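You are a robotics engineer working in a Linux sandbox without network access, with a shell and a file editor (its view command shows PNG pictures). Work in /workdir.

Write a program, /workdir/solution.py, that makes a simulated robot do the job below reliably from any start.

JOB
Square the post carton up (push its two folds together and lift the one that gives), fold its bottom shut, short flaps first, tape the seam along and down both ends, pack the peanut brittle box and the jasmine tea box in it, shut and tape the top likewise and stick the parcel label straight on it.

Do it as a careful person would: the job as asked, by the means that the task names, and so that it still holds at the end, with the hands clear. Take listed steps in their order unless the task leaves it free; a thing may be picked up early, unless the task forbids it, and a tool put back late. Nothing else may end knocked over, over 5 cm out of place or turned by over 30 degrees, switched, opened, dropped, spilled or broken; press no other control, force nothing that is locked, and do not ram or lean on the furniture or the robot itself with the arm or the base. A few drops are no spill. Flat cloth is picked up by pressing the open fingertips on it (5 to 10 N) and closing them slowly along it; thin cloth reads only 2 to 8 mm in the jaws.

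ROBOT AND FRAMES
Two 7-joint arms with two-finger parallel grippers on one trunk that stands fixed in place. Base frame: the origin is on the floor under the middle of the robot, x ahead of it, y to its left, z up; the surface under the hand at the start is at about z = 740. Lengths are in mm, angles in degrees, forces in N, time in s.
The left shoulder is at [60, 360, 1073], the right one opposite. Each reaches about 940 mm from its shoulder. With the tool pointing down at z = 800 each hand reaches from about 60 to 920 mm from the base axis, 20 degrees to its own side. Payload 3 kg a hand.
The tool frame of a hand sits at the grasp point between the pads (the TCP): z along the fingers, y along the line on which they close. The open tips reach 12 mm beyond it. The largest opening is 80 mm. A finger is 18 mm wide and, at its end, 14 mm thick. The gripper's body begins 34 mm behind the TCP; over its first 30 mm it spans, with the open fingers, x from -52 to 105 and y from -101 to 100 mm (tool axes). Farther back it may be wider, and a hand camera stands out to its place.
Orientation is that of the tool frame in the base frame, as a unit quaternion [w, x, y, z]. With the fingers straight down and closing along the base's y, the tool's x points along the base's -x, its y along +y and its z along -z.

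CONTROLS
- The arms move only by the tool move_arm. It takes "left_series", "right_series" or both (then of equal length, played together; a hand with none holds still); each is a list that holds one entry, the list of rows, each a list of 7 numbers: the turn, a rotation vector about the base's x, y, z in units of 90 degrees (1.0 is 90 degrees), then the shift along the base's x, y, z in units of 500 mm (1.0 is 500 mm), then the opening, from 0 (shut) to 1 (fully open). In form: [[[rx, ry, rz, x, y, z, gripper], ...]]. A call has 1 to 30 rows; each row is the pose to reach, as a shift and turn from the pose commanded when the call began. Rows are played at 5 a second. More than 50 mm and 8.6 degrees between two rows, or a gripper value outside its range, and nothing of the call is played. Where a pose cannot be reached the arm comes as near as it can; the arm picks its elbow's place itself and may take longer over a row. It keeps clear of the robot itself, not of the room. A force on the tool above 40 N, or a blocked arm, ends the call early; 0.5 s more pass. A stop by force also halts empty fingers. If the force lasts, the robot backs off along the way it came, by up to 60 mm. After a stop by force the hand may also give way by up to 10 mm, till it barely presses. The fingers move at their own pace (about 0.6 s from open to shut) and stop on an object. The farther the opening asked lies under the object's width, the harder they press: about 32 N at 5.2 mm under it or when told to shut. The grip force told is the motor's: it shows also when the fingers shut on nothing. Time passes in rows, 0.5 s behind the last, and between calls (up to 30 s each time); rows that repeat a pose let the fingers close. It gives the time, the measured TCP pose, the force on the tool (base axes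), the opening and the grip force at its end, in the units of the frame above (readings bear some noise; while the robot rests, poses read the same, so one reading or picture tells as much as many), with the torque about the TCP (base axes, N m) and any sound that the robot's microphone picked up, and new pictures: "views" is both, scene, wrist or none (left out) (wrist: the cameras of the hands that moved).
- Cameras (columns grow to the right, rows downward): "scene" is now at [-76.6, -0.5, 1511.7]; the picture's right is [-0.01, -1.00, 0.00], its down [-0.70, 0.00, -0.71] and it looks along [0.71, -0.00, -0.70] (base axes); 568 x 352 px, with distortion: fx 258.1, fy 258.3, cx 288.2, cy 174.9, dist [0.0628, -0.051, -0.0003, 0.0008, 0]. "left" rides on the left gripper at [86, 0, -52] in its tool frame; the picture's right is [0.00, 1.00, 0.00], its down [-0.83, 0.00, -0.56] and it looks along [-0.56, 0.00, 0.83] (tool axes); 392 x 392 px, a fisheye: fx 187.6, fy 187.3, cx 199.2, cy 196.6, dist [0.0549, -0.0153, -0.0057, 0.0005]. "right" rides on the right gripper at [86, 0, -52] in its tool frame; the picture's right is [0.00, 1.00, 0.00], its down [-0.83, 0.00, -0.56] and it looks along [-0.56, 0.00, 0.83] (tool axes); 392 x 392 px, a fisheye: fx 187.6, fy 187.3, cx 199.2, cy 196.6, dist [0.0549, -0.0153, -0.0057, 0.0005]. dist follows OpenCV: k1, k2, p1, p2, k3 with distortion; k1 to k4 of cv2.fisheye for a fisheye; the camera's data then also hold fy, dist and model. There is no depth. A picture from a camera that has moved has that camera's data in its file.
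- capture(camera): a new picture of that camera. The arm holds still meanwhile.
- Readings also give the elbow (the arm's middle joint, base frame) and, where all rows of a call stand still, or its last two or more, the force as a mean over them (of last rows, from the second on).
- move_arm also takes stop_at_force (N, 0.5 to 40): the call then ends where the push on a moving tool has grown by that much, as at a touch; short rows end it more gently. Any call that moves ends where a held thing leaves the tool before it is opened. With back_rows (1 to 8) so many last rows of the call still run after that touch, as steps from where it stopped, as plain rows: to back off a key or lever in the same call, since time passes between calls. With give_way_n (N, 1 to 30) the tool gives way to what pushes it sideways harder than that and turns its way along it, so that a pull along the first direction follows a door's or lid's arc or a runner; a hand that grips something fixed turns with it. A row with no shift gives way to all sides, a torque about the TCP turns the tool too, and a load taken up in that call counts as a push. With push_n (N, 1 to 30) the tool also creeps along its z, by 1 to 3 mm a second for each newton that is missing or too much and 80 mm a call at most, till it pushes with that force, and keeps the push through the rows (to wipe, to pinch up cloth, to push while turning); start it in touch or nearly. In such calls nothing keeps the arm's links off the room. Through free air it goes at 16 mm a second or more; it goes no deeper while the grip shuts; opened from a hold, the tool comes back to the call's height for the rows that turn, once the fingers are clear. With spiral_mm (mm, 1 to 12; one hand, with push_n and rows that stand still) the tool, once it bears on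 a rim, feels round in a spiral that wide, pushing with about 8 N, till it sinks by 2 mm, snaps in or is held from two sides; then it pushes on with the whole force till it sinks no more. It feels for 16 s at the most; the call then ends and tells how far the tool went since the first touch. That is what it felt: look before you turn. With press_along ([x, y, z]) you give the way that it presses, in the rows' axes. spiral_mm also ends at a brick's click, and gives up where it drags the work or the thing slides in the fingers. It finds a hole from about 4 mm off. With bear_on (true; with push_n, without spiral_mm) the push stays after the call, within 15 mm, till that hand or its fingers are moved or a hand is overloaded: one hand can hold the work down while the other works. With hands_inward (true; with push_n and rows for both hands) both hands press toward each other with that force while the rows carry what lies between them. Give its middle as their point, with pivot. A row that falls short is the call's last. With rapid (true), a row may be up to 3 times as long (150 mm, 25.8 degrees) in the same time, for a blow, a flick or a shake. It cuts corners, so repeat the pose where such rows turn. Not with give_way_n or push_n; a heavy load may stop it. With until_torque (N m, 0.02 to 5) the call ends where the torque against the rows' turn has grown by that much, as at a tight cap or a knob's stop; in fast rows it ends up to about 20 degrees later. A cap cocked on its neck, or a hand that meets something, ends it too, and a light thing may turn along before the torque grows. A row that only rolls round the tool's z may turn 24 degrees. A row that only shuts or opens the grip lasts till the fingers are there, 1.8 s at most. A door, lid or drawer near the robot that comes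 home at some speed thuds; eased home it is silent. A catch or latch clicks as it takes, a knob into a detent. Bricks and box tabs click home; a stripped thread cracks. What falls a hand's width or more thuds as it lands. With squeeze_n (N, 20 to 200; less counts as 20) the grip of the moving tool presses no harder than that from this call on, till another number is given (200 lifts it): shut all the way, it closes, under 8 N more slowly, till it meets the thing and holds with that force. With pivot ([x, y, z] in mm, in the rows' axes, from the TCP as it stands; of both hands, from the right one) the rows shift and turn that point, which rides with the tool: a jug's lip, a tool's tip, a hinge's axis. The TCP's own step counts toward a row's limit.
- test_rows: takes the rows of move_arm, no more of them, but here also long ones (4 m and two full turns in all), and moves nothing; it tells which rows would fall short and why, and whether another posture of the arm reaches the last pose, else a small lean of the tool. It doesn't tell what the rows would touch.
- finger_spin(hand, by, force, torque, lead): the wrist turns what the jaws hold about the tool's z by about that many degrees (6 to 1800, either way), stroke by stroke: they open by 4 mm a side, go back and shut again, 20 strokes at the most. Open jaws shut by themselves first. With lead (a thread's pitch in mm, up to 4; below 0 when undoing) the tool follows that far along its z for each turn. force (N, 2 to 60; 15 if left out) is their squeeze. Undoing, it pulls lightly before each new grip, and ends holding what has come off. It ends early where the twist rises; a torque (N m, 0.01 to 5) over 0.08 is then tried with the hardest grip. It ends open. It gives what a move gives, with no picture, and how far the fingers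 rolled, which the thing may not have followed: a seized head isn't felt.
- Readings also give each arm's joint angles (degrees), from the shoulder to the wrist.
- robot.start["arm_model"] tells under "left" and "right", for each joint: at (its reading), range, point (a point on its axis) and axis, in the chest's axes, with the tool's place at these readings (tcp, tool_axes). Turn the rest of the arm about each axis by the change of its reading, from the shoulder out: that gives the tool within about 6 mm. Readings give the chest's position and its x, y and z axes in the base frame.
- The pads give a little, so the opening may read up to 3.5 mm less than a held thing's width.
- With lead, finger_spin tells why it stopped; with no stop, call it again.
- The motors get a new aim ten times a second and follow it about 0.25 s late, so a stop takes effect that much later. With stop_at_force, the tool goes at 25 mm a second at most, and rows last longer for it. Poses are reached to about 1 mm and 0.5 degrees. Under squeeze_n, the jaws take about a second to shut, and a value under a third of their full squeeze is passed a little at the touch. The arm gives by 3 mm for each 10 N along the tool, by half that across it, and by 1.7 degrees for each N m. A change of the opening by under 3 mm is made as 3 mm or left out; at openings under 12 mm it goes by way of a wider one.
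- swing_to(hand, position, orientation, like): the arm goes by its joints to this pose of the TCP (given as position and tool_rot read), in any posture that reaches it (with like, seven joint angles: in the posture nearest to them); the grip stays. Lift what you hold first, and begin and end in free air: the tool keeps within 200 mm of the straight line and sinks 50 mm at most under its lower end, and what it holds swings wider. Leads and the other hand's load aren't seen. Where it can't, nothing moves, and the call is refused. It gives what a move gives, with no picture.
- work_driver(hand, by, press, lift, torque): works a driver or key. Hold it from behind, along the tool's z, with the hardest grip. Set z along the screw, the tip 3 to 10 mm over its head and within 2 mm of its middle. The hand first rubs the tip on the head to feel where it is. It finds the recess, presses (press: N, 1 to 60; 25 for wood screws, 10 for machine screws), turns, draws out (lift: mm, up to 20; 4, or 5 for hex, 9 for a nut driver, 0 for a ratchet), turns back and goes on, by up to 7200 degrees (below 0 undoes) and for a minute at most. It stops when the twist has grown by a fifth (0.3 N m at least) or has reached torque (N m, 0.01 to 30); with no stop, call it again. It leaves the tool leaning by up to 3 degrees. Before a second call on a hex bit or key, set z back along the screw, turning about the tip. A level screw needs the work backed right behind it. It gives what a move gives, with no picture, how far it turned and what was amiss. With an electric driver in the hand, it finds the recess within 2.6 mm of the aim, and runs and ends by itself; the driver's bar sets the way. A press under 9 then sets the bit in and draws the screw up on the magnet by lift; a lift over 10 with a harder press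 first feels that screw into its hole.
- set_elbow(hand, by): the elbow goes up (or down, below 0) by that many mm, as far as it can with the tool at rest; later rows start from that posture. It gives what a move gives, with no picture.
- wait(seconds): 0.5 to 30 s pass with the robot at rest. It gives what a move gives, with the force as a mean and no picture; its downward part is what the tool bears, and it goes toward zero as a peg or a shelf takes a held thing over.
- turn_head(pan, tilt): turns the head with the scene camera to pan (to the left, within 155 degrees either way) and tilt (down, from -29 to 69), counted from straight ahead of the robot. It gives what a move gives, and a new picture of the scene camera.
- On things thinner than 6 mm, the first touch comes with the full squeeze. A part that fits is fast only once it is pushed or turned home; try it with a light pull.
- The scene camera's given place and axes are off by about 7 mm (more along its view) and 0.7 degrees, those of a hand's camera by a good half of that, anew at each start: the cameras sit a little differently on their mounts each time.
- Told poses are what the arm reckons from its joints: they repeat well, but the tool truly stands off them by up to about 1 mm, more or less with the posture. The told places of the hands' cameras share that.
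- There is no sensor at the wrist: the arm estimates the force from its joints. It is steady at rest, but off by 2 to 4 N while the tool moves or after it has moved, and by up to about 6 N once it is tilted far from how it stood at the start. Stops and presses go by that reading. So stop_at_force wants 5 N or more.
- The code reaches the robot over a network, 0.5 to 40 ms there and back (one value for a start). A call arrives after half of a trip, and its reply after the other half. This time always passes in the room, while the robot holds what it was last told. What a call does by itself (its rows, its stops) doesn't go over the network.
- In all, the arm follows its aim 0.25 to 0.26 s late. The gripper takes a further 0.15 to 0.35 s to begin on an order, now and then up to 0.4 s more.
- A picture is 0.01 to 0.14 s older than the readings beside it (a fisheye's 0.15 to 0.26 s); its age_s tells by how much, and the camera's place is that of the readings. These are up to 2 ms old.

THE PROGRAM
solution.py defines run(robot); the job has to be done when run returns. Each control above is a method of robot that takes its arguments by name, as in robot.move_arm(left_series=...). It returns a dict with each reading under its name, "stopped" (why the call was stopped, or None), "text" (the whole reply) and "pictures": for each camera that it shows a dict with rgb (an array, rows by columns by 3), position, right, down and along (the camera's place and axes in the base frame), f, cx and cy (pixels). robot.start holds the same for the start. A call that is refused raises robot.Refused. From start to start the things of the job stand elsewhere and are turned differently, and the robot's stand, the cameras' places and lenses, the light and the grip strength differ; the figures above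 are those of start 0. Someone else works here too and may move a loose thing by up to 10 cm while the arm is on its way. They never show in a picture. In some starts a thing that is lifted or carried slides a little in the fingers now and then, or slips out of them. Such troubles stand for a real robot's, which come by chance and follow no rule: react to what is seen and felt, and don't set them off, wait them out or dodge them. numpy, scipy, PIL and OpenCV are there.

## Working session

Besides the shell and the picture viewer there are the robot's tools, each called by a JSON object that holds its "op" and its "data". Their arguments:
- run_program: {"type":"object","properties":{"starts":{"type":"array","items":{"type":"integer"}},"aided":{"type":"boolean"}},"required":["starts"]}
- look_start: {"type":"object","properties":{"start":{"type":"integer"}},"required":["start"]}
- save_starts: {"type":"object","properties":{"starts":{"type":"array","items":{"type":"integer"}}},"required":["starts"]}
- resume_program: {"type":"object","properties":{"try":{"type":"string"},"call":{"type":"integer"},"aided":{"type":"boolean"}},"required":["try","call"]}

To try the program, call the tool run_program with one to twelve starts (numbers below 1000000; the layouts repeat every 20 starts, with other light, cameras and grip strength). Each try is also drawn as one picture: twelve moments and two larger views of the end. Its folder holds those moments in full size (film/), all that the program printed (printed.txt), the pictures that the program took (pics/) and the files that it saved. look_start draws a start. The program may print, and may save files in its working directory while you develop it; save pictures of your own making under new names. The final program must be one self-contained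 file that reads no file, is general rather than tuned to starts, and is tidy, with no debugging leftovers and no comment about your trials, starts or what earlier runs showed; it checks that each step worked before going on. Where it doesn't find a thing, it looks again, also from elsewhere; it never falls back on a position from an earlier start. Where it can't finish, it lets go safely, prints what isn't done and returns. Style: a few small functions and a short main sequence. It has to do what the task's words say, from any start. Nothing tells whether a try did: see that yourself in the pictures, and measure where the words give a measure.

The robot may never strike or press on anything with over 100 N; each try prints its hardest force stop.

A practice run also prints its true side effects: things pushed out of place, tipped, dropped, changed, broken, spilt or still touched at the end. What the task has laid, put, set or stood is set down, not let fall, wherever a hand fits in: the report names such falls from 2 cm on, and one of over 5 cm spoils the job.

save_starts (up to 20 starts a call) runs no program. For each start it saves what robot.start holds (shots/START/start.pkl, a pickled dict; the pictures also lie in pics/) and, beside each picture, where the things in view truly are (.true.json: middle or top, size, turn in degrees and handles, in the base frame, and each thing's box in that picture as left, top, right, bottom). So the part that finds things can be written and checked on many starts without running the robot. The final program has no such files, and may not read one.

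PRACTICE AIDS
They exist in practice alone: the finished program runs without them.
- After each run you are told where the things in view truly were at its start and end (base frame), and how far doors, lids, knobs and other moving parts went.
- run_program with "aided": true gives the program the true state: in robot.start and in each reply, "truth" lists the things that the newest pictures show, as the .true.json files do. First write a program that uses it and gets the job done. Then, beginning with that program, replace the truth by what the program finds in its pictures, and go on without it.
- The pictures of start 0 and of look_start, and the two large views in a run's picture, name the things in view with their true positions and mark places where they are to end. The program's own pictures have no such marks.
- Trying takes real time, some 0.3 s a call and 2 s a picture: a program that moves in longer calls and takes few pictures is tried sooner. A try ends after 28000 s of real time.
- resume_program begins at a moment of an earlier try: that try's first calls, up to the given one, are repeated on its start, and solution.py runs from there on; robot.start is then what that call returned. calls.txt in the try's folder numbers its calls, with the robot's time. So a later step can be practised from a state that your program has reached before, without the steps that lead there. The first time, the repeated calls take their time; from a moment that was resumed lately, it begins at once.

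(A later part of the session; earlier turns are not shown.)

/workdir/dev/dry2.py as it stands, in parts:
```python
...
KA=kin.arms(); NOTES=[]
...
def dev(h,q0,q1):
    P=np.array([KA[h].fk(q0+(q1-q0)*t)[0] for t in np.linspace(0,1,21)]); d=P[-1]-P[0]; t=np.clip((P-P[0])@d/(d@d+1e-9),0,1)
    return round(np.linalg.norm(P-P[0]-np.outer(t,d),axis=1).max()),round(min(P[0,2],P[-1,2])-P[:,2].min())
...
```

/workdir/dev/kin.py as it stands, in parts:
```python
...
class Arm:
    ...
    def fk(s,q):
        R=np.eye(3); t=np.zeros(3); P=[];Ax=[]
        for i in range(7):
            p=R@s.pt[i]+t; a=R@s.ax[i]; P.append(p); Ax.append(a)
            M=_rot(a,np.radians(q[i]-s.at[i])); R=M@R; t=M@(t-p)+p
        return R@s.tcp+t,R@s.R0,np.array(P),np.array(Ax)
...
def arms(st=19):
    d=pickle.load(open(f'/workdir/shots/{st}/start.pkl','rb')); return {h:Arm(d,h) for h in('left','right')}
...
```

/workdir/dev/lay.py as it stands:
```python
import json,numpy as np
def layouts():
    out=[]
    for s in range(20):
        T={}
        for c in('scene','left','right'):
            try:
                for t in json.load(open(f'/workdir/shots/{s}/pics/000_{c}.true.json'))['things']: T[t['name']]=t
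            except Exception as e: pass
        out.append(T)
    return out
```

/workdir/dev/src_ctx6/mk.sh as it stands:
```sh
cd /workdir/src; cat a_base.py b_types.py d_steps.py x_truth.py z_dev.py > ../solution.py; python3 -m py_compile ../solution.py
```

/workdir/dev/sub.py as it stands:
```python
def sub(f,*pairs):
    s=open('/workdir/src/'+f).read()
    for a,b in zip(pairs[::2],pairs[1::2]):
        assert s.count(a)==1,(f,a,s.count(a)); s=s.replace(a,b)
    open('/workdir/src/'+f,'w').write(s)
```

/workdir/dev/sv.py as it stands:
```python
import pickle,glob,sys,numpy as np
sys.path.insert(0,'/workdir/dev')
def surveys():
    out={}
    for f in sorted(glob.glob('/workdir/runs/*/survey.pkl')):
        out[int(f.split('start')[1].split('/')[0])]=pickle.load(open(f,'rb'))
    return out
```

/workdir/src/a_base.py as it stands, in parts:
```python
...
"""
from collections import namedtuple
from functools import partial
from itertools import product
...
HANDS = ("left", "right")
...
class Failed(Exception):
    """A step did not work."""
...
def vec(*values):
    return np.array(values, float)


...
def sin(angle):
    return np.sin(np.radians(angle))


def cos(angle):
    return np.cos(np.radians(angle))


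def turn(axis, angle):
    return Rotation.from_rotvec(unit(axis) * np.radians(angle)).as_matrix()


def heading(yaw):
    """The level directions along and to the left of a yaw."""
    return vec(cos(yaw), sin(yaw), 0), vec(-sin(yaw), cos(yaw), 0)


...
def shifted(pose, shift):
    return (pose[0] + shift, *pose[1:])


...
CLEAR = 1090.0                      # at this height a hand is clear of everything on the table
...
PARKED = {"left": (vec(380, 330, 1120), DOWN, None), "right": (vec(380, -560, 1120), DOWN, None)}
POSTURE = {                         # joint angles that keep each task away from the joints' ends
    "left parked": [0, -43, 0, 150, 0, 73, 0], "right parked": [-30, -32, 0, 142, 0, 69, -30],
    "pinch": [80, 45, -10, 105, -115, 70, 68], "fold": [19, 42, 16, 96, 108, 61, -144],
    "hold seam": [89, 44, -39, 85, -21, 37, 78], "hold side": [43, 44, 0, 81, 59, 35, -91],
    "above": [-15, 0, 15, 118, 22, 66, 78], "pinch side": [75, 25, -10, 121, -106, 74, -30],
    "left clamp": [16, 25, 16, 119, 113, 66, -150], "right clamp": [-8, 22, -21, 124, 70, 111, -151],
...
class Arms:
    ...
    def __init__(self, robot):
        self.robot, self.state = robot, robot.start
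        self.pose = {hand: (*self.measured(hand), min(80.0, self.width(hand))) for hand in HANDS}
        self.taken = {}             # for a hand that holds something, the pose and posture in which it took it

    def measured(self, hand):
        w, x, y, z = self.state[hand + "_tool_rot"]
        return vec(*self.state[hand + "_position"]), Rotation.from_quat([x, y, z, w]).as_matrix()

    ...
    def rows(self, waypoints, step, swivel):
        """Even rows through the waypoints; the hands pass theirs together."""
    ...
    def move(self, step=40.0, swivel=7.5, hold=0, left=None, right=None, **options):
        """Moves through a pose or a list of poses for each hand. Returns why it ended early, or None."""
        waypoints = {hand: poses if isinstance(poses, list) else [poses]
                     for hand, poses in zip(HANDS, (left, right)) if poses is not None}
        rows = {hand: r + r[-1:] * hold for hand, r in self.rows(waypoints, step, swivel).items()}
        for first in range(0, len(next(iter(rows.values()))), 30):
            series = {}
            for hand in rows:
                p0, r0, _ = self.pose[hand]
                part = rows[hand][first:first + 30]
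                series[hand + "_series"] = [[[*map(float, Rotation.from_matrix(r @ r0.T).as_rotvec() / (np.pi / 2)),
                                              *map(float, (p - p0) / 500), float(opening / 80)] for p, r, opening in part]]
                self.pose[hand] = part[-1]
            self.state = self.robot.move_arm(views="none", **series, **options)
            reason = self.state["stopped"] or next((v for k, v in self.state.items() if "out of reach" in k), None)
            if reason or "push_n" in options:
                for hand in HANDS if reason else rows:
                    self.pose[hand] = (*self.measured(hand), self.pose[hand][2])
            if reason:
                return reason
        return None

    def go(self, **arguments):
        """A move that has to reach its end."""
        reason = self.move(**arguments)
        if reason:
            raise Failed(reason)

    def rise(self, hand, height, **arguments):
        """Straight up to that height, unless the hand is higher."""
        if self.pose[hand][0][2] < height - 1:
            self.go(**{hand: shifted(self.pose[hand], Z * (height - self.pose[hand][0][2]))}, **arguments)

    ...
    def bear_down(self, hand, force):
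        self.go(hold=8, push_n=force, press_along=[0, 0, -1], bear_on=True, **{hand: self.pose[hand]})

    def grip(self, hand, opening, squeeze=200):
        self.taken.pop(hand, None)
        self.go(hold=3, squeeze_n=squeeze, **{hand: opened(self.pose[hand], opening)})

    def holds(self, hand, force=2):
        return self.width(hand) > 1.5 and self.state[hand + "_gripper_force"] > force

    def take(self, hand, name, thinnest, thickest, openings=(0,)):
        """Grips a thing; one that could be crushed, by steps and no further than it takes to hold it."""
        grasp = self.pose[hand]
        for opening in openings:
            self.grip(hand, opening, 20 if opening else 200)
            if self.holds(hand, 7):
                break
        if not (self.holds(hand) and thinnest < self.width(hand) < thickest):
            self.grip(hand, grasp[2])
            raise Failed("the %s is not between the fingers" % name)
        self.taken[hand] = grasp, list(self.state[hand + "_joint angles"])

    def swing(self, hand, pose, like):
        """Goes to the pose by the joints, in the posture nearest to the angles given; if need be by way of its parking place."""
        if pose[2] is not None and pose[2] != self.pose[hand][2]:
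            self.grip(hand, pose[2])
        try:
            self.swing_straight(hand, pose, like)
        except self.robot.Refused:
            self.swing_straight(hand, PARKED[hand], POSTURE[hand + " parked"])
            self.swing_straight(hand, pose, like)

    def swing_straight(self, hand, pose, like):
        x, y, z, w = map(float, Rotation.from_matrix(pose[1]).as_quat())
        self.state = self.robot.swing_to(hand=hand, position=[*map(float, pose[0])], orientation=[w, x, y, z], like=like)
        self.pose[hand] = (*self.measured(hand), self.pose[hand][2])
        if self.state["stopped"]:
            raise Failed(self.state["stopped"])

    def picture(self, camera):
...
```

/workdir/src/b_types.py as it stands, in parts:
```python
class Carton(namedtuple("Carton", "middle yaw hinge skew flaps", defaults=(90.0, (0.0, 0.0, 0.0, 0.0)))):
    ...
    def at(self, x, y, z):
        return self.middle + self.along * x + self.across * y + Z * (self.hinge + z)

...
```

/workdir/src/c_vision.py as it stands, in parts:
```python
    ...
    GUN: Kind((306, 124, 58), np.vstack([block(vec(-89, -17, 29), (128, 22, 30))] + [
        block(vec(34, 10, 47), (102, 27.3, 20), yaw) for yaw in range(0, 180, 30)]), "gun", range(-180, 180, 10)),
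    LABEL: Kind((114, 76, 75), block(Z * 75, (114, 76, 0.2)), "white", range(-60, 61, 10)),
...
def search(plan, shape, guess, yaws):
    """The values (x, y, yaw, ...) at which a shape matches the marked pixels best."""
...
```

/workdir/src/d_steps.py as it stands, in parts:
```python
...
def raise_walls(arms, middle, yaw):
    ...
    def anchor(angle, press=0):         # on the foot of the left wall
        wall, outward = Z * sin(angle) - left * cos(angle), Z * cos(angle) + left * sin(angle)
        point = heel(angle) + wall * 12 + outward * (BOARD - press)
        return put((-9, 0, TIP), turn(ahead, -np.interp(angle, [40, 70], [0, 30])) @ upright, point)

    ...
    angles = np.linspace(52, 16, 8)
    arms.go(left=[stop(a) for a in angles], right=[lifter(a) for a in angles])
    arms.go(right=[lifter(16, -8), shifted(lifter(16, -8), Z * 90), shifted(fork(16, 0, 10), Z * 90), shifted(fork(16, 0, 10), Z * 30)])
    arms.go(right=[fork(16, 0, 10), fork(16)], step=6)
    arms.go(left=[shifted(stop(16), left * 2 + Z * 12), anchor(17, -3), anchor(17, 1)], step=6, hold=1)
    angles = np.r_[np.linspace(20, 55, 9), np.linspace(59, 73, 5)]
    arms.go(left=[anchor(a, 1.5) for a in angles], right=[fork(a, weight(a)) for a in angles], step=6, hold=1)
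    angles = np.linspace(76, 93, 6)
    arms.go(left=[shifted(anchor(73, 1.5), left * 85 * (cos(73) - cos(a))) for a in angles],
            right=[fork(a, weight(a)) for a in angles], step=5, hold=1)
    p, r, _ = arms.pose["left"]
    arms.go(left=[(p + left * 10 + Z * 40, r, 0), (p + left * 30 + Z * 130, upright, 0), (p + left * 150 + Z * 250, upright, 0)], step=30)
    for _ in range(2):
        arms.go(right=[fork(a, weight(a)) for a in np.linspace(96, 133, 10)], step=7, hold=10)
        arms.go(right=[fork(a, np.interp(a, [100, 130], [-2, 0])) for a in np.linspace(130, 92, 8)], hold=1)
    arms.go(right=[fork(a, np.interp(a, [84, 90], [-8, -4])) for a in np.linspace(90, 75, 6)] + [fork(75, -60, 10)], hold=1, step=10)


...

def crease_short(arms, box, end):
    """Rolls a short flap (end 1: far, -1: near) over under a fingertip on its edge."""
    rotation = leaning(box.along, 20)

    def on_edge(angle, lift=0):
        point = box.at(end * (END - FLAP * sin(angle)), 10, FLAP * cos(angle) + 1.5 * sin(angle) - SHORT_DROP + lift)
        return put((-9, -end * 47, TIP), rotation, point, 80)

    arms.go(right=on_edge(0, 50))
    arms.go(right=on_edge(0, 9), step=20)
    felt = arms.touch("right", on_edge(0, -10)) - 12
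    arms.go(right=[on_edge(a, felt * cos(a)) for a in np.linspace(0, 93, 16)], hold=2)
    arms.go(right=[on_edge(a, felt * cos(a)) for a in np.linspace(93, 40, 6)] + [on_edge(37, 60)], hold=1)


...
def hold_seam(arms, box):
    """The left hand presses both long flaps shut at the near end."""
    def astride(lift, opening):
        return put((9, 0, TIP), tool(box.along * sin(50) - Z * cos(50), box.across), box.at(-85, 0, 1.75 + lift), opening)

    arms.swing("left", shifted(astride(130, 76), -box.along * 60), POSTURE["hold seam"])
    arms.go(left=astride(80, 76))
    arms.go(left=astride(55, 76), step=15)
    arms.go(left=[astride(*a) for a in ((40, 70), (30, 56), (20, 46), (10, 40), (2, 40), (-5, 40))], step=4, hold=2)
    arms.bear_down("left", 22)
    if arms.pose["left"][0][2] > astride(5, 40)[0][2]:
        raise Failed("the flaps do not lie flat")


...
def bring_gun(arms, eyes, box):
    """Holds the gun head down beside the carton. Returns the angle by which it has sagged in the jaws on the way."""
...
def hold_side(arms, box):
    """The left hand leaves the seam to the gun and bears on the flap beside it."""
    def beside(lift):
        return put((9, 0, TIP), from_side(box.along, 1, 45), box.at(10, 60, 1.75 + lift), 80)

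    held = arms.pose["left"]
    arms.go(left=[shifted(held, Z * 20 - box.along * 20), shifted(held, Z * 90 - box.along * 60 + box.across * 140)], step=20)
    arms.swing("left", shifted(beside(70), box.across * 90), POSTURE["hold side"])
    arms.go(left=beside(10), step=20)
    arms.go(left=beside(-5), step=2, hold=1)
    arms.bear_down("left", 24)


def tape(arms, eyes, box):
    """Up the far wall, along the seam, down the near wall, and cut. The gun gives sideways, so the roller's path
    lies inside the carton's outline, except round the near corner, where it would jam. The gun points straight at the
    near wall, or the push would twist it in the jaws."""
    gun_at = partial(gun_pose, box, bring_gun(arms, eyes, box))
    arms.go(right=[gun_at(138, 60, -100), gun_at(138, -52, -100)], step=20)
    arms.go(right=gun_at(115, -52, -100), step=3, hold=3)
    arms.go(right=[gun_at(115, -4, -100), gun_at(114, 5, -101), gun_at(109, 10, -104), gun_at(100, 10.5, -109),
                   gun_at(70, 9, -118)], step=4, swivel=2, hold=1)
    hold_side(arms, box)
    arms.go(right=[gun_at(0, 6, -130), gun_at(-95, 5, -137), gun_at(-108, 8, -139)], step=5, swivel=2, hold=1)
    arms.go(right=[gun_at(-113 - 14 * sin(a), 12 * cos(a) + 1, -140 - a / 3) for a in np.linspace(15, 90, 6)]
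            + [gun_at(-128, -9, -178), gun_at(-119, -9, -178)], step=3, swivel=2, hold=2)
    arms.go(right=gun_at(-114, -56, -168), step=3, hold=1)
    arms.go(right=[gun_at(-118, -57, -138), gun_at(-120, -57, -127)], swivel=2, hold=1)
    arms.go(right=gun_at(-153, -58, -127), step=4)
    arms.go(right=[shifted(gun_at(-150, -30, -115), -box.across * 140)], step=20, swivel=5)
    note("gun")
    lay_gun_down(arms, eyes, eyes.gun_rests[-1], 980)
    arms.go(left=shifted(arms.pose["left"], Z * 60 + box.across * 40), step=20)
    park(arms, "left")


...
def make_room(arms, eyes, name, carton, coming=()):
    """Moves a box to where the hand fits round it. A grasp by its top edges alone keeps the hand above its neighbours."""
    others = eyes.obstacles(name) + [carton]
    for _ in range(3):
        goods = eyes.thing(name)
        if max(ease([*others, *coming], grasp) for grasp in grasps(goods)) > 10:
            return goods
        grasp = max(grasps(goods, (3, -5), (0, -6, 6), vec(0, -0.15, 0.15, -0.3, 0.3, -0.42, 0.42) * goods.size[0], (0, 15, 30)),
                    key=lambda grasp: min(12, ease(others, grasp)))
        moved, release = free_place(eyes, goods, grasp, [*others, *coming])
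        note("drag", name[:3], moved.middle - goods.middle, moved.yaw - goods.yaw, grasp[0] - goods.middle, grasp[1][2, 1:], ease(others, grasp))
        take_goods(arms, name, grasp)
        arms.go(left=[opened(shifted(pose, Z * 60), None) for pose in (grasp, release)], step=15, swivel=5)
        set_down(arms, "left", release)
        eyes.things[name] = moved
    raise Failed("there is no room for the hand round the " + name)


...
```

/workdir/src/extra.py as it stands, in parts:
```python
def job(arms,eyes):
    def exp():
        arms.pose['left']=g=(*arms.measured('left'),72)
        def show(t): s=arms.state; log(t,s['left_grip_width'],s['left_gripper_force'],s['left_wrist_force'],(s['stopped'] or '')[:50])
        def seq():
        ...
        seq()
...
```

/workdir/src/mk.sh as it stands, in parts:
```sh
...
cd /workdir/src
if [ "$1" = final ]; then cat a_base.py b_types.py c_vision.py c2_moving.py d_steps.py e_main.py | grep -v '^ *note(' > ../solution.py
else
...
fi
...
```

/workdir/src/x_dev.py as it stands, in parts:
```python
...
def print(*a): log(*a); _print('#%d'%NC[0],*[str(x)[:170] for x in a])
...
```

```bash
cd /workdir/dev; python3 - <<'E'
from sub import sub
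sub('a_base.py','''from collections import namedtuple
''','''import re
from collections import namedtuple
''',
'''        self.taken = {}             # for a hand that holds something, the pose and posture in which it took it
''','''        self.taken = {}             # for a hand that holds something, the pose and posture in which it took it
        self.unplayed = {}          # the rest of a move that was stopped
''',
'''            reason = self.state["stopped"] or next((v for k, v in self.state.items() if "out of reach" in k), None)
            if reason or "push_n" in options:
                for hand in HANDS if reason else rows:
                    self.pose[hand] = (*self.measured(hand), self.pose[hand][2])
            if reason:
                return reason
        return None
''','''            reason = self.state["stopped"] or self.shortfall()
            if reason or "push_n" in options:
                for hand in HANDS if reason else rows:
                    self.pose[hand] = (*self.measured(hand), self.pose[hand][2])
            if reason:
                row = re.search(r"in row (\\d+)", reason)
                self.unplayed = {hand: rows[hand][first + (int(row[1]) - 1 if row else 0):] for hand in rows}
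                return reason
        return None

    def shortfall(self):
        misses = re.findall(r"short by ([\\d.]+) mm and ([\\d.]+) degrees", self.state["text"])
        return "a pose is out of reach" if any(float(mm) > 6 or float(angle) > 4 for mm, angle in misses) else None
''',
'''    def rise(self''','''    def go_through(self, bearing_down=0, **arguments):
        """A move that goes on after a jolt has stopped it. A jolt also ends the left hand's bearing down, so that is renewed."""
        for _ in range(3):
            reason = self.move(**arguments)
            if not reason:
                return
            if "limit" not in reason:
                break
            arguments.update(self.unplayed)
            if bearing_down:
                self.bear_down("left", bearing_down)
        raise Failed(reason)

    def rise(self''',
'''        self.go(hold=3, squeeze_n=squeeze''','''        self.move(hold=3, squeeze_n=squeeze''',
'self.holds(hand, 7)','self.holds(hand, 5.5)',
'''        """Goes to the pose by the joints, in the posture nearest to the angles given; if need be by way of its parking place."""
        if pose[2] is not None and pose[2] != self.pose[hand][2]:
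            self.grip(hand, pose[2])
        try:
            self.swing_straight(hand, pose, like)
        except self.robot.Refused:
            self.swing_straight(hand, PARKED[hand], POSTURE[hand + " parked"])
            self.swing_straight(hand, pose, like)

    def swing_straight(self, hand, pose, like):
        x, y, z, w = map(float, Rotation.from_matrix(pose[1]).as_quat())
        self.state = self.robot.swing_to(hand=hand, position=[*map(float, pose[0])], orientation=[w, x, y, z], like=like)
        self.pose[hand] = (*self.measured(hand), self.pose[hand][2])
        if self.state["stopped"]:
            raise Failed(self.state["stopped"])
''','''        """Goes to the pose by the joints, in the posture nearest to the angles given. Where there is no way, the hand
        goes by its parking place, and where there is none to that, it first comes higher and nearer."""
        if pose[2] is not None and pose[2] != self.pose[hand][2]:
            self.grip(hand, pose[2])
        for _ in range(5):
            if self.swung(hand, pose, like):
                return
            if not self.swung(hand, PARKED[hand], POSTURE[hand + " parked"]):
                self.rise(hand, CLEAR)
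                self.move(**{hand: shifted(self.pose[hand], (PARKED[hand][0] + Z * 200 - self.pose[hand][0]) / 2)})
        raise Failed("the %s hand finds no way" % hand)

    def swung(self, hand, pose, like):
        x, y, z, w = map(float, Rotation.from_matrix(pose[1]).as_quat())
        try:
            self.state = self.robot.swing_to(hand=hand, position=[*map(float, pose[0])], orientation=[w, x, y, z], like=like)
        except self.robot.Refused:
            return False
        self.pose[hand] = (*self.measured(hand), self.pose[hand][2])
        if self.state["stopped"]:
            raise Failed(self.state["stopped"])
        return True
''')
sub('c_vision.py','"gun", range(-180, 180, 10))','"gun", range(-90, 91, 10))')
sub('d_steps.py','shifted(pose, Z * 60), None) for pose in (grasp, release)], step=15','shifted(pose, Z * 110), None) for pose in (grasp, release)], step=20',
'box.at(-85, 0, 1.75 + lift), opening)','box.at(-65, 0, 1.75 + lift), opening)',
'''    arms.go(left=[shifted(anchor(73, 1.5), left * 85 * (cos(73) - cos(a))) for a in angles],
            right=''','''    arms.go_through(left=[shifted(anchor(73, 1.5), left * 85 * (cos(73) - cos(a))) for a in angles],
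                    right=''',
'''    arms.go(right=gun_at(115, -52, -100), step=3, hold=3)
    arms.go(right=[gun_at(115, -4, -100), gun_at(114, 5, -101), gun_at(109, 10, -104), gun_at(100, 10.5, -109),
                   gun_at(70, 9, -118)], step=4, swivel=2, hold=1)
    hold_side(arms, box)
    arms.go(right=[gun_at(0, 6, -130), gun_at(-95, 5, -137), gun_at(-108, 8, -139)], step=5, swivel=2, hold=1)
    arms.go(right=[gun_at(-113 - 14 * sin(a), 12 * cos(a) + 1, -140 - a / 3) for a in np.linspace(15, 90, 6)]
            + [gun_at(-128, -9, -178), gun_at(-119, -9, -178)], step=3, swivel=2, hold=2)
    arms.go(right=gun_at(-114, -56, -168), step=3, hold=1)
    arms.go(right=[gun_at(-118, -57, -138), gun_at(-120, -57, -127)], swivel=2, hold=1)
    arms.go(right=gun_at(-153, -58, -127), step=4)
''','''    roll([(115, -52, -100)], step=3, hold=3)
    roll([(115, -4, -100), (114, 5, -101), (109, 10, -104), (100, 10.5, -109), (70, 9, -118)], step=4)
    hold_side(arms, box)
    roll([(0, 6, -130), (-95, 5, -137), (-108, 8, -139)], step=5)
    roll([(-113 - 14 * sin(a), 12 * cos(a) + 1, -140 - a / 3) for a in np.linspace(15, 90, 6)]
         + [(-128, -9, -178), (-119, -9, -178)], step=3, hold=2)
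    roll([(-114, -56, -168)], step=3)
    roll([(-118, -57, -138), (-120, -57, -127)], step=40)
    roll([(-153, -58, -127)], step=4, hold=0)
''',
'''    gun_at = partial(gun_pose, box, bring_gun(arms, eyes, box))
''','''    def roll(path, step, hold=1):
        arms.go_through(HOLDING, right=[gun_at(*point) for point in path], step=step, swivel=2, hold=hold)

    gun_at = partial(gun_pose, box, bring_gun(arms, eyes, box))
''',
'arms.bear_down("left", 22)','arms.bear_down("left", HOLDING)','arms.bear_down("left", 24)','arms.bear_down("left", HOLDING)',
'''def crease_short(''','''HOLDING = 22                        # N with which the left hand holds the carton while it is taped


def crease_short(''')
E
cd ../src; rm extra.py; sh mk.sh 090_start45 14
```

```text
#451 STEP 14 take the label
```

{"op": "resume_program", "data": {"try": "090_start45", "call": 451, "aided": true}}

```text
start 45: the program ran to its end; ended at 1007 s after 96 calls; force stops 0; side effects: pc label is still touched; picture: runs/095_start45/film.png
truly, at the start (base frame, mm): post carton middle [657.0, -104.0, 742.0], turned -98.0 degrees; peanut brittle box middle [559.0, 74.0, 758.0], turned 162.0 degrees; post carton inside top [613.0, -98.0, 818.0], turned -98.0 degrees; jasmine tea box middle [543.0, 230.0, 760.0], turned -156.0 degrees; parcel label middle [752.0, 164.0, 815.0], turned -112.0 degrees; post carton back bottom flap middle [549.0, -241.0, 751.0], turned to 0.0 degrees (shut 90.0, open 0.0); post carton back wall middle [638.0, -253.0, 751.0], turned to 178.0 degrees (shut 90.0, open 0.0); label feeder middle [776.0, 154.0, 777.0], turned -112.0 degrees; post carton back top flap middle [726.0, -264.0, 751.0], turned to 0.0 degrees (shut 90.0, open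 0.0); post carton front bottom flap middle [569.0, -92.0, 742.0], turned to 0.0 degrees (shut 90.0, open 0.0); post carton left bottom flap middle [578.0, -58.0, 748.0], turned to 0.0 degrees (shut 90.0, open 0.0); post carton left wall middle [662.0, -69.0, 748.0], turned to 2.0 degrees (shut 90.0, open 0.0); post carton front top flap middle [745.0, -116.0, 742.0], turned to 0.0 degrees (shut 90.0, open 0.0); post carton left top flap middle [746.0, -81.0, 748.0], turned to 0.0 degrees (shut 90.0, open 0.0); red tape gun middle [703.0, -572.0, 769.0], turned 6.0 degrees
truly, at the end (base frame, mm): post carton middle [610.0, -316.0, 792.0], turned -172.0 degrees; parcel label middle [481.0, 285.0, 1217.0], turned -111.0 degrees; post carton right top flap middle [527.0, -249.0, 839.0], turned to 90.0 degrees (shut 90.0, open 0.0)
truly, parts that move: post carton back bottom flap turns from 90 (shut) to 0 (open) degrees: 0 at the start, -2.1 to 90.3 on the way, 90 at the end; post carton back wall turns from 90 (shut) to 0 (open) degrees: 178 at the start, 46.7 to 178 on the way, 90.2 at the end; post carton back top flap turns from 90 (shut) to 0 (open) degrees: 0 at the start, -61 to 90.3 on the way, 90.3 at the end; post carton front bottom flap turns from 90 (shut) to 0 (open) degrees: 0 at the start, -1.5 to 90.3 on the way, 90 at the end; post carton left bottom flap turns from 90 (shut) to 0 (open) degrees: 0 at the start, 0 to 122.9 on the way, 89.7 at the end; post carton left wall turns from 90 (shut) to 0 (open) degrees: 2 at the start, 2 to 133.3 on the way, 89.8 at the end; post carton front top flap turns from 90 (shut) to 0 (open) degrees: 0 at the start, -63.6 to 90.3 on the way, 90.2 at the end; post carton left top flap turns from 90 (shut)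 to 0 (open) degrees: 0 at the start, -0.1 to 123.6 on the way, 90 at the end
#480 Backing off: the left hand finds no way
#499 Backing off: the left hand finds no way
#515 Backing off: the left hand finds no way
#531 Backing off: the left hand finds no way
#547 Backing off: the left hand finds no way
#547 NOT DONE take the label
```

```bash
cd /workdir/runs; awk '$1>=455 && $1<=485' 095_start45/joints.txt | cut -c1-110; cat ../dev/kin.py | head -70; cat ../dev/sw.py | head -40
```

```text
455 move_arm L [22, 14, -7, 109, 2, 50, -1] [666, 185, 1017] F[1, 1, 1] w44.1 R [0, 25, 14, 87, -7, 67, -171] 
456 swing_to L [-22, 26, 31, 112, -141, -3, 30] [662, 200, 941] F[2, -1, 0] w44.1 R [0, 25, 14, 87, -7, 67, -1
457 move_arm L [-29, 45, 40, 109, -148, 10, 24] [677, 194, 831] F[1, 0, 2] w44.1 R [0, 25, 14, 87, -7, 67, -17
458 move_arm L [-23, 47, 35, 101, -141, 7, 19] [709, 180, 831] F[0, 0, 0] w44.1 R [0, 25, 14, 87, -7, 67, -171
459 move_arm L [-24, 47, 36, 102, -143, 7, 20] [710, 181, 840] F[-1, 2, 19] w0.3 R [0, 25, 14, 87, -7, 67, -17
461 move_arm L [-23, 35, 33, 107, -134, 1, 18] [693, 187, 902] F[1, 0, 1] w0.3 R [0, 25, 14, 87, -7, 67, -171]
462 move_arm L [13, 22, -10, 106, -115, -17, 15] [692, 187, 1000] F[1, -1, 0] w0.3 R [0, 25, 14, 87, -7, 67, -
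465 move_arm L [32, 21, -31, 93, -135, -30, 42] [692, 188, 1089] F[1, 0, 0] w0.3 R [0, 25, 14, 87, -7, 67, -17
468 move_arm L [32, -8, -24, 111, -164, -33, 64] [562, 247, 1184] F[2, -1, 0] w0.3 R [0, 25, 14, 87, -7, 67, -
471 move_arm L [28, -9, -21, 112, -164, -32, 63] [554, 250, 1188] F[1, 0, 1] w0.3 R [0, 25, 14, 87, -7, 67, -1
474 move_arm L [26, -11, -19, 113, -164, -32, 63] [547, 253, 1192] F[1, 0, 0] w0.3 R [0, 25, 14, 87, -7, 67, -
477 move_arm L [24, -13, -17, 115, -164, -32, 63] [537, 257, 1197] F[1, -1, 2] w0.3 R [0, 25, 14, 87, -7, 67, 
480 move_arm L [21, -15, -14, 117, -164, -32, 63] [529, 261, 1202] F[2, -1, 1] w0.3 R [0, 25, 14, 87, -7, 67, 
481 wait L [21, -15, -15, 117, -164, -32, 63] [529, 260, 1202] F[2, -1, 1] w0.3 R [0, 25, 14, 87, -7, 67, -171
482 move_arm L [21, -15, -14, 117, -164, -32, 63] [529, 261, 1202] F[2, -1, 1] w0.3 R [0, 24, 15, 83, -6, 72, 
483 move_arm L [21, -15, -14, 117, -164, -32, 63] [529, 261, 1202] F[2, -1, 1] w0.3 R [0, 24, 15, 82, -6, 73, 
484 swing_to L [21, -15, -14, 117, -164, -32, 63] [528, 261, 1202] F[2, 0, 1] w0.3 R [-31, -32, 0, 143, 0, 69,
import numpy as np, pickle
from scipy.spatial.transform import Rotation as Rot
def _rot(a,t):
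    K=np.array([[0,-a[2],a[1]],[a[2],0,-a[0]],[-a[1],a[0],0]]); return np.eye(3)+np.sin(t)*K+(1-np.cos(t))*K@K
class Arm:
    def __init__(s,start,h):
        m=start['arm_model'][h]; A=np.array(start['chest axes']).T; c=np.array(start['chest position'])
        s.at=np.array(m['at']); s.lim=np.array(m['range']); s.pt=np.array(m['point'])@A.T+c; s.ax=np.array(m['axis'])@A.T
        s.ax/=np.linalg.norm(s.ax,axis=1,keepdims=True); s.tcp=A@np.array(m['tcp'])+c; s.R0=Rot.from_matrix(A@np.array(m['tool_axes']).T).as_matrix()
    def fk(s,q):
        R=np.eye(3); t=np.zeros(3); P=[];Ax=[]
        for i in range(7):
            p=R@s.pt[i]+t; a=R@s.ax[i]; P.append(p); Ax.append(a)
            M=_rot(a,np.radians(q[i]-s.at[i])); R=M@R; t=M@(t-p)+p
        return R@s.tcp+t,R@s.R0,np.array(P),np.array(Ax)
    def ik(s,p,R,q,n=60,gain=.3):
        q=np.array(q,float); mid=s.lim.mean(1); half=(s.lim[:,1]-s.lim[:,0])/2
        for k in range(n):
            pp,RR,P,A=s.fk(q); e=np.r_[(p-pp)/300,Rot.from_matrix(R@RR.T).as_rotvec()]
            J=np.vstack([np.cross(A,pp-P).T/300,A.T])
            Jp=J.T@np.linalg.inv(J@J.T+1e-3*np.eye(6)); z=-gain*((q-mid)/half)**7*(k<n-8)
            dq=Jp@e+(np.eye(7)-Jp@J)@z; dq*=min(1,.3/(np.abs(dq).max()+1e-12))
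            q=np.clip(q+np.degrees(dq),s.lim[:,0],s.lim[:,1])
        pp,RR,P,A=s.fk(q)
        return q,np.linalg.norm(p-pp)+np.degrees(Rot.from_matrix(R@RR.T).magnitude())*3
    def margin(s,q): return min((q-s.lim[:,0]).min(),(s.lim[:,1]-q).min())
def arms(st=19):
    d=pickle.load(open(f'/workdir/shots/{st}/start.pkl','rb')); return {h:Arm(d,h) for h in('left','right')}
from scipy.spatial.transform import Slerp
def follow(arm,poses,q):
    """min joint margin & max error along waypoints"""
    q,e=arm.ik(*poses[0],q); Q=[q]; m=arm.margin(q); E=e
    for (p0,R0),(p1,R1) in zip(poses,poses[1:]):
        rv=Rot.from_matrix(R1@R0.T).as_rotvec(); n=max(2,int(np.degrees(np.linalg.norm(rv))/12),int(np.linalg.norm(p1-p0)/60))
        for t in np.linspace(0,1,n+1)[1:]:
            q,e=arm.ik(p0+(p1-p0)*t,Rot.from_rotvec(rv*t).as_matrix()@R0,q,n=16); m=min(m,arm.margin(q)); E=max(E,e)
        Q.append(q)
    return m,E,Q
def best(arm,poses,n=14,seed=0,top=1):
    rng=np.random.default_rng(seed); out=[]
    for i in range(n):
        q0=[rng.uniform(-90,90),rng.uniform(10,70),rng.uniform(-30,30),100,rng.uniform(-140,140),rng.uniform(40,120),rng.uniform(-180,90)]
        q,e=arm.ik(*poses[0],q0)
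        if e>3: continue
        m,E,Q=follow(arm,poses,q)
        if E<6: out.append((m,Q))
    out.sort(key=lambda x:-x[0]); return out[:top]
from dry2 import *
class Rec(Dry):
    log=[]
    def move(s,step=40,swivel=7.5,hold=0,left=None,right=None,**o):
        w={h:p if isinstance(p,list) else [p] for h,p in zip(HANDS,(left,right)) if p is not None}
        for h,r in s.rows(w,8,3).items(): s.log+=r; s.pose[h]=r[-1]
    def swing(s,h,pose,like): s.pose[h]=(pose[0],pose[1],s.pose[h][2] if pose[2] is None else pose[2]); s.log.append(s.pose[h])
def table(P,title,xs=range(-320,321,40)):
    print(title.ljust(9),*['%4d'%x for x in xs])
    for top in 42,62,80:
        for sg in 1,-1:
            print('z<%d %s   '%(top,'L' if sg>0 else 'R'),*['%4d'%(sg*(sg*P[m,1]).max()) if (m:=(abs(P[:,0]-x)<=20)&(P[:,2]<top)).any() else '   .' for x in xs])
def cloud(a): P=np.vstack([p+hand_points(o)@R.T for p,R,o in a.log])-Z*TABLE; a.log=[]; return P
a=Rec(); e=Fake(a,19); W=vec(600,-250,0)
raise_walls(a,W,0); table(cloud(a)-W,'square')
e.flat=vec(600,-250,0,86); stand_up(a,e,(W,0)); table(cloud(a)-W,'stand')
shut(a,e,(W,0)); roll_onto_end(a,e,(W,0)); tip_upright(a,e,(W,0)); spread_flaps(a,e); raise_flaps(a,e); b=shut(a,e,(W,0)); hold_side(a,b); table(cloud(a)-W,'work')
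from v import bal,ax
for s,(o,T) in surveys().items():
    p=dict(o)['scene']; p=bal(p,table_grey(ax(p))); f=edge_across(p,np.arange(250,580,3),np.arange(-400,250,5),(.5,.9)); ys=np.arange(-1100,800,5)
    b=colours_at(p,grid([f[1]+15,f[1]+25],ys))[...,2].mean(1); ok=ys[cv2.blur(np.float32(b>.6),(1,9)).ravel()>.6]
    print(s,'front',round(f[1]),'y',ok.min(),ok.max(),'flat',T['post carton']['centre'][1]-75,'board',T['leaflet']['centre'][1])
```

```bash
cd /workdir/dev; cat > /tmp/q.py <<'E'
import sys,glob,re; sys.argv=['x']
__name__='m'
exec(open('/workdir/dev/dry2.py').read())
print(KA['left'].lim.T)
P=vec(1,-43,2,150,2,73,3)
for q in [30,20,-28,92,-136,-30,44],[9,24,-5,84,-145,-33,43],[32,-8,-24,111,-164,-33,64],[21,-15,-14,117,-164,-32,63],[13,22,-10,106,-115,-17,15]: print(q,dev('left',vec(*q),P),dev('left',vec(*q),vec(48,36,3,100,-61,32,11)))
# accepted swings
out=[]
for f in glob.glob('/workdir/runs/090_*/joints.txt'):
    prev=None
    for l in open(f):
        a=[np.array(eval(x),float) for x in re.findall(r'[LR] (\[[^\]]*\])',l)]
        if 'swing_to' in l and prev:
            for h,k in ('left',0),('right',1):
                if abs(a[k]-prev[k]).max()>3: out.append((dev(h,prev[k],a[k]),h,f[14:25],l.split()[0],prev[k],a[k]))
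        prev=a
print(len(out))
for o in sorted(out,key=lambda o:-o[0][0])[:8]: print(o)
for o in sorted(out,key=lambda o:-o[0][1])[:8]: print(o)
E
python3 /tmp/q.py | sed 's/array//g; s/  */ /g'; cd ../runs; for d in 090_start4[012349]; do n=$(grep -m1 " up " $d/log.txt | cut -d' ' -f1 | tr -d '#'); awk -v n=$n '$1==n-5||$1==n+2' $d/joints.txt | cut -c1-75; done
```

```text
[[-164. -99. -164. 6. -164. -33. -209.]
 [ 164. 99. 164. 174. 164. 179. 119.]]
[30, 20, -28, 92, -136, -30, 44] (203, 0) (104, 0)
[9, 24, -5, 84, -145, -33, 43] (214, 0) (116, 0)
[32, -8, -24, 111, -164, -33, 64] (151, 0) (132, 0)
[21, -15, -14, 117, -164, -32, 63] (141, 0) (137, 0)
[13, 22, -10, 106, -115, -17, 15] (182, 0) (74, 0)
739
((164, 129), 'left', '090_start44', '416', ([ 0., 2., 34., 143., 125., 67., -153.]), ([105., 42., -50., 97., -26., 40., 93.]))
((163, 136), 'left', '090_start42', '399', ([ 0., 2., 35., 144., 125., 67., -153.]), ([106., 42., -51., 97., -25., 39., 92.]))
((159, 128), 'left', '090_start45', '395', ([ -1., 2., 36., 143., 125., 66., -152.]), ([105., 41., -49., 97., -28., 40., 94.]))
((157, 121), 'left', '090_start47', '444', ([ 0., 2., 36., 143., 127., 66., -153.]), ([103., 42., -47., 95., -28., 41., 94.]))
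((156, 124), 'left', '090_start43', '398', ([ 0., 2., 35., 143., 126., 66., -153.]), ([104., 41., -48., 96., -27., 41., 94.]))
((153, 123), 'left', '090_start40', '451', ([ -1., 2., 36., 144., 126., 66., -153.]), ([103., 41., -47., 96., -28., 41., 94.]))
((151, 0), 'left', '090_start43', '525', ([ 68., 45., -33., 63., -6., 54., 58.]), ([ 2., -43., 2., 150., 1., 73., 3.]))
((147, 0), 'left', '090_start42', '526', ([ 66., 43., -28., 65., -11., 54., 60.]), ([ 1., -43., 2., 150., 2., 73., 3.]))
((163, 136), 'left', '090_start42', '399', ([ 0., 2., 35., 144., 125., 67., -153.]), ([106., 42., -51., 97., -25., 39., 92.]))
((164, 129), 'left', '090_start44', '416', ([ 0., 2., 34., 143., 125., 67., -153.]), ([105., 42., -50., 97., -26., 40., 93.]))
((159, 128), 'left', '090_start45', '395', ([ -1., 2., 36., 143., 125., 66., -152.]), ([105., 41., -49., 97., -28., 40., 94.]))
((156, 124), 'left', '090_start43', '398', ([ 0., 2., 35., 143., 126., 66., -153.]), ([104., 41., -48., 96., -27., 41., 94.]))
((153, 123), 'left', '090_start40', '451', ([ -1., 2., 36., 144., 126., 66., -153.]), ([103., 41., -47., 96., -28., 41., 94.]))
((157, 121), 'left', '090_start47', '444', ([ 0., 2., 36., 143., 127., 66., -153.]), ([103., 42., -47., 95., -28., 41., 94.]))
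((142, 117), 'left', '090_start41', '435', ([ 4., -8., 39., 153., 141., 65., -155.]), ([110., 40., -49., 97., -27., 47., 99.]))
((133, 109), 'left', '090_start45', '148', ([ 23., -6., 10., 142., 120., 65., -141.]), ([107., 32., -50., 98., -31., 44., 89.]))
515 move_arm L [16, 41, -1, 99, -101, 16, 29] [742, 150, 831] F[1, 0, -2] w
522 move_arm L [9, 12, 9, 111, -56, 24, -18] [724, 147, 1089] F[3, 2, 0] w0
499 move_arm L [34, 35, 6, 110, -84, 39, 37] [594, -14, 831] F[0, 0, -1] w4
506 move_arm L [31, 7, 12, 114, -57, 49, 6] [577, -20, 1089] F[2, 1, -2] w0
462 move_arm L [23, 33, 7, 113, -109, 24, 39] [619, 31, 831] F[-1, 0, -1] w
469 move_arm L [19, 2, 12, 123, -59, 25, -9] [601, 31, 1089] F[0, 0, -2] w0
461 move_arm L [-8, 36, 27, 112, -150, 12, 43] [637, 118, 832] F[0, 1, 0] w
468 move_arm L [-13, -2, 37, 137, 8, 0, -96] [620, 125, 1090] F[2, 1, -1] w
480 move_arm L [0, 28, 18, 121, -152, 15, 58] [609, 156, 830] F[-1, -2, -2]
487 move_arm L [23, -7, -8, 141, -44, 2, -45] [592, 160, 1089] F[-1, -1, -2
484 move_arm L [13, 20, 10, 134, -137, 24, 61] [536, 139, 831] F[-2, 1, 2] 
491 move_arm L [19, -18, 3, 148, -58, 13, -18] [518, 140, 1089] F[-1, 0, 0]
```

```bash
cd /workdir/dev; python3 - <<'E'
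import kin, numpy as np
np.set_printoptions(precision=2,suppress=True)
A=kin.arms()
for h in A:
    for j7 in 0,45,-100:
        p,R,P,Ax=A[h].fk([20,20,0,100,-60,30,j7]); a=R.T@Ax[5]; print(h,j7,a,np.degrees(np.arctan2(a[1],a[0])),R.T@Ax[6])
E
```

```text
left 0 [-0.  1. -0.] 90.00048327957019 [-0.  0. -1.]
left 45 [-0.71  0.71 -0.  ] 135.00048327922647 [-0.  0. -1.]
left -100 [ 0.98 -0.17 -0.  ] -9.999516720306927 [-0.  0. -1.]
right 0 [-0.  1.  0.] 90.00017623812602 [ 0. -0.  1.]
right 45 [0.71 0.71 0.  ] 45.000176235840705 [ 0. -0.  1.]
right -100 [-0.98 -0.17  0.  ] -169.99982375578466 [ 0. -0.  1.]
```

```bash
cd /workdir/dev; python3 - <<'E'
from sub import sub
sub('a_base.py','''and where there is none to that, it first comes higher and nearer."""''','''and where there is none to that, it first edges toward it."""''',
'''                self.rise(hand, CLEAR)
                self.move(**{hand: shifted(self.pose[hand], (PARKED[hand][0] + Z * 200 - self.pose[hand][0]) / 2)})
        raise Failed("the %s hand finds no way" % hand)
''','''                self.edge_home(hand)
        raise Failed("the %s hand finds no way" % hand)

    def edge_home(self, hand):
        """Goes part of the way to the parking place, and bends the wrist forward if it is bent back."""
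        self.rise(hand, CLEAR)
        position, rotation, opening = self.pose[hand]
        *_, bend, roll = self.state[hand + "_joint angles"]
        rotation = rotation @ turn(heading(roll if hand == "left" else -roll)[1], max(0, 15 - bend))
        self.move(**{hand: (position + (PARKED[hand][0] + Z * 50 - position) / 3, rotation, opening)})
''')
E
cd ../src; sh mk.sh 090_start47 14
```

```text
#501 STEP 14 take the label
```

{"op": "resume_program", "data": {"try": "090_start47", "call": 501, "aided": true}}

```text
start 47: the program ran to its end; ended at 1196 s after 90 calls; force stops 2, the hardest at 42 N; side effects: none; picture: runs/096_start47/film.png
truly, at the start (base frame, mm): post carton middle [584.0, -109.0, 742.0], turned -74.0 degrees; peanut brittle box middle [597.0, 151.0, 758.0], turned -131.0 degrees; post carton inside top [541.0, -121.0, 818.0], turned -74.0 degrees; jasmine tea box middle [573.0, 309.0, 760.0], turned 90.0 degrees; parcel label middle [772.0, 175.0, 815.0], turned -118.0 degrees; post carton back bottom flap middle [539.0, -277.0, 751.0], turned to 0.0 degrees (shut 90.0, open 0.0); post carton back wall middle [624.0, -254.0, 751.0], turned to 178.0 degrees (shut 90.0, open 0.0); post carton front bottom flap middle [499.0, -133.0, 742.0], turned to 0.0 degrees (shut 90.0, open 0.0); post carton left bottom flap middle [493.0, -98.0, 748.0], turned to 0.0 degrees (shut 90.0, open 0.0); post carton left wall middle [575.0, -75.0, 748.0], turned to 2.0 degrees (shut 90.0, open 0.0); post carton back top flap middle [710.0, -230.0, 751.0], turned to 0.0 degrees (shut 90.0, open 0.0); post carton front top flap middle [670.0, -85.0, 742.0], turned to 0.0 degrees (shut 90.0, open 0.0); post carton left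 top flap middle [657.0, -53.0, 748.0], turned to 0.0 degrees (shut 90.0, open 0.0); label feeder middle [795.0, 163.0, 777.0], turned -118.0 degrees; red tape gun middle [705.0, -451.0, 769.0], turned 7.0 degrees
truly, at the end (base frame, mm): post carton middle [677.0, -303.0, 792.0], turned -168.0 degrees; parcel label middle [653.0, -199.0, 845.0], turned -78.0 degrees
truly, parts that move: post carton back bottom flap turns from 90 (shut) to 0 (open) degrees: 0 at the start, -2.1 to 90.3 on the way, 90 at the end; post carton back wall turns from 90 (shut) to 0 (open) degrees: 178 at the start, 46.7 to 178 on the way, 90.2 at the end; post carton front bottom flap turns from 90 (shut) to 0 (open) degrees: 0 at the start, -1.5 to 90.4 on the way, 90 at the end; post carton left bottom flap turns from 90 (shut) to 0 (open) degrees: 0 at the start, 0 to 120.4 on the way, 89.7 at the end; post carton left wall turns from 90 (shut) to 0 (open) degrees: 2 at the start, 2 to 133.3 on the way, 89.8 at the end; post carton back top flap turns from 90 (shut) to 0 (open) degrees: 0 at the start, -60.9 to 90.3 on the way, 90.1 at the end; post carton front top flap turns from 90 (shut) to 0 (open) degrees: 0 at the start, -62.7 to 90.3 on the way, 90.1 at the end; post carton left top flap turns from 90 (shut) to 0 (open) degrees: 0 at the start, 0 to 121.6 on the way, 89.8 at the end
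#591 DONE 1196.4
```

```bash
cd /workdir/runs; awk '$1>=505 && $1<=530' 096_start47/joints.txt | cut -c1-90; tail -22 096_start47/log.txt | cut -c1-170
```

```text
505 move_arm L [22, 13, -8, 110, 2, 49, -1] [671, 200, 1019] F[0, 0, -1] w43.8 R [0, 26, 1
506 swing_to L [-26, 31, 31, 106, -135, -8, 15] [686, 220, 941] F[0, -2, -2] w43.8 R [0, 2
507 move_arm L [-33, 50, 41, 103, -145, 3, 11] [699, 212, 832] F[-1, -1, -2] w43.8 R [0, 2
508 move_arm L [-25, 52, 34, 95, -137, 0, 8] [730, 196, 831] F[0, -1, 0] w43.8 R [0, 26, 1
509 move_arm L [-26, 52, 36, 95, -138, 0, 8] [732, 195, 838] F[2, -4, 9] w0.3 R [0, 26, 15
511 move_arm L [-24, 40, 31, 101, -131, -5, 8] [714, 205, 901] F[-1, -1, -2] w0.3 R [0, 26
512 move_arm L [1, 27, 0, 97, -124, -21, 18] [714, 204, 999] F[0, -2, -1] w0.3 R [0, 26, 1
515 move_arm L [10, 24, -7, 85, -142, -32, 41] [714, 205, 1088] F[-1, 0, -1] w0.3 R [0, 26
518 move_arm L [-24, -16, 39, 141, -146, 32, 57] [602, 247, 1116] F[0, -1, -3] w0.3 R [0, 
519 swing_to L [1, -43, 2, 150, 2, 73, 3] [379, 330, 1119] F[0, 0, 0] w0.3 R [0, 26, 15, 8
520 swing_to L [1, -43, 2, 150, 1, 73, 3] [380, 330, 1119] F[0, 0, -1] w0.3 R [-9, 3, 8, 1
521 move_arm L [1, -43, 2, 150, 1, 73, 3] [380, 330, 1119] F[0, 0, -1] w0.3 R [-8, 4, 8, 1
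523 move_arm L [1, -43, 2, 150, 1, 73, 3] [380, 330, 1119] F[0, -1, 0] w0.3 R [-12, 14, 15
525 move_arm L [1, -43, 2, 150, 1, 73, 3] [379, 330, 1119] F[0, -1, 0] w0.3 R [-14, 0, 13,
527 move_arm L [1, -43, 2, 150, 1, 73, 3] [380, 330, 1119] F[0, 0, 0] w0.3 R [-14, -2, 13,
528 swing_to L [1, -43, 2, 150, 1, 73, 3] [380, 330, 1119] F[0, 0, 0] w0.3 R [-30, -32, -1
529 swing_to L [62, 45, -18, 75, -38, 46, -1] [637, -199, 983] F[0, 0, -2] w0.3 R [-30, -3
530 move_arm L [62, 49, -18, 75, -39, 43, 2] [638, -199, 934] F[0, 0, -1] w0.3 R [-30, -32
#501 work (array([ 595., -240.,    0.]), np.float64(7.0)) (array([ 595., -240.,    0.]), np.float64(7.0))
#501 STEP 14 take the label
#504   see white fish [772.3 174.7 -27.7] 1.00 [ 772.  175. -118.]
#510 pinched [730.2 196.8 831.5] [[768.0, 177.0, 841.0], -118.0, 45, [815.0, 867.0], [76.0, 114.0, 0.0]] [2.7, -4.1, 9.9] 0.3
#513 up [ 714.3  205.2 1000. ] [[743.0, 190.0, 956.0], -118.0, 55, [911.0, 1001.0], [76.0, 114.0, 0.0]] [-0.9, -2.2, -1.6] 0.3
#519 STEP 15 stick it on
#522   see card fish [ 652.2 -225.    13.3   90.    88.9   90.    88.7   85.1] 0.87 [[653.0, -226.0, -167.0], 90, 90, 90, 90]
#524   see card fish [ 651.8 -225.2   13.1   90.2   88.5   90.    88.3   83.6] 0.86 [[653.0, -226.0, -167.0], 90, 90, 90, 90]
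#526   see white fish [ 555.6 -275.8   32. ] 0.16 [380. 330.   0.]
#531 first [ 637.6 -199.8  933.6] [[670.0, -191.0, 890.0], -77.0, 55, [845.0, 936.0], [76.0, 114.0, 0.0]] [-0.1, -0.5, -1.0] 0.3
#536 up [ 567.  -216.2  980. ] [[650.0, -196.0, 845.0], -77.0, 0, [845.0, 845.0], [76.0, 114.0, 0.0]] [1.4, -0.6, -1.5] 12.3
#541   see card fish [ 655.5 -225.    13.    90.2   87.8   90.    88.    81.6] 0.83 [90, 90, 90, 90]
#543   see white fish [ 648.2 -195.1   13. ] 0.92 [ 650. -196.  -77.]
#543 label (np.float64(-0.4045963003496054), np.float64(30.77187121058651), np.float64(0.05048348487321519))
#543 STEP 16 press it down
#545   see card fish [ 655.8 -224.6   12.9   90.1   86.3   90.    87.7   79.5] 0.84 [90, 90, 90, 90]
#575 done [ 698.8 -186.   980. ] [[653.0, -199.0, 845.0], -78.0, 0, [845.0, 845.0], [76.0, 114.0, 0.0]] [0.1, -0.3, -2.5] 43.5
#577 STEP 17 put the gun back
#581   see gun fish [ 678.9 -615.2   21.4] 0.90 [ 679. -616.   21.]
#589 STEP 18 clear the hands
#591 DONE 1196.4
```

```bash
cd /workdir/src; sh mk.sh
```

```text
(no output)
```

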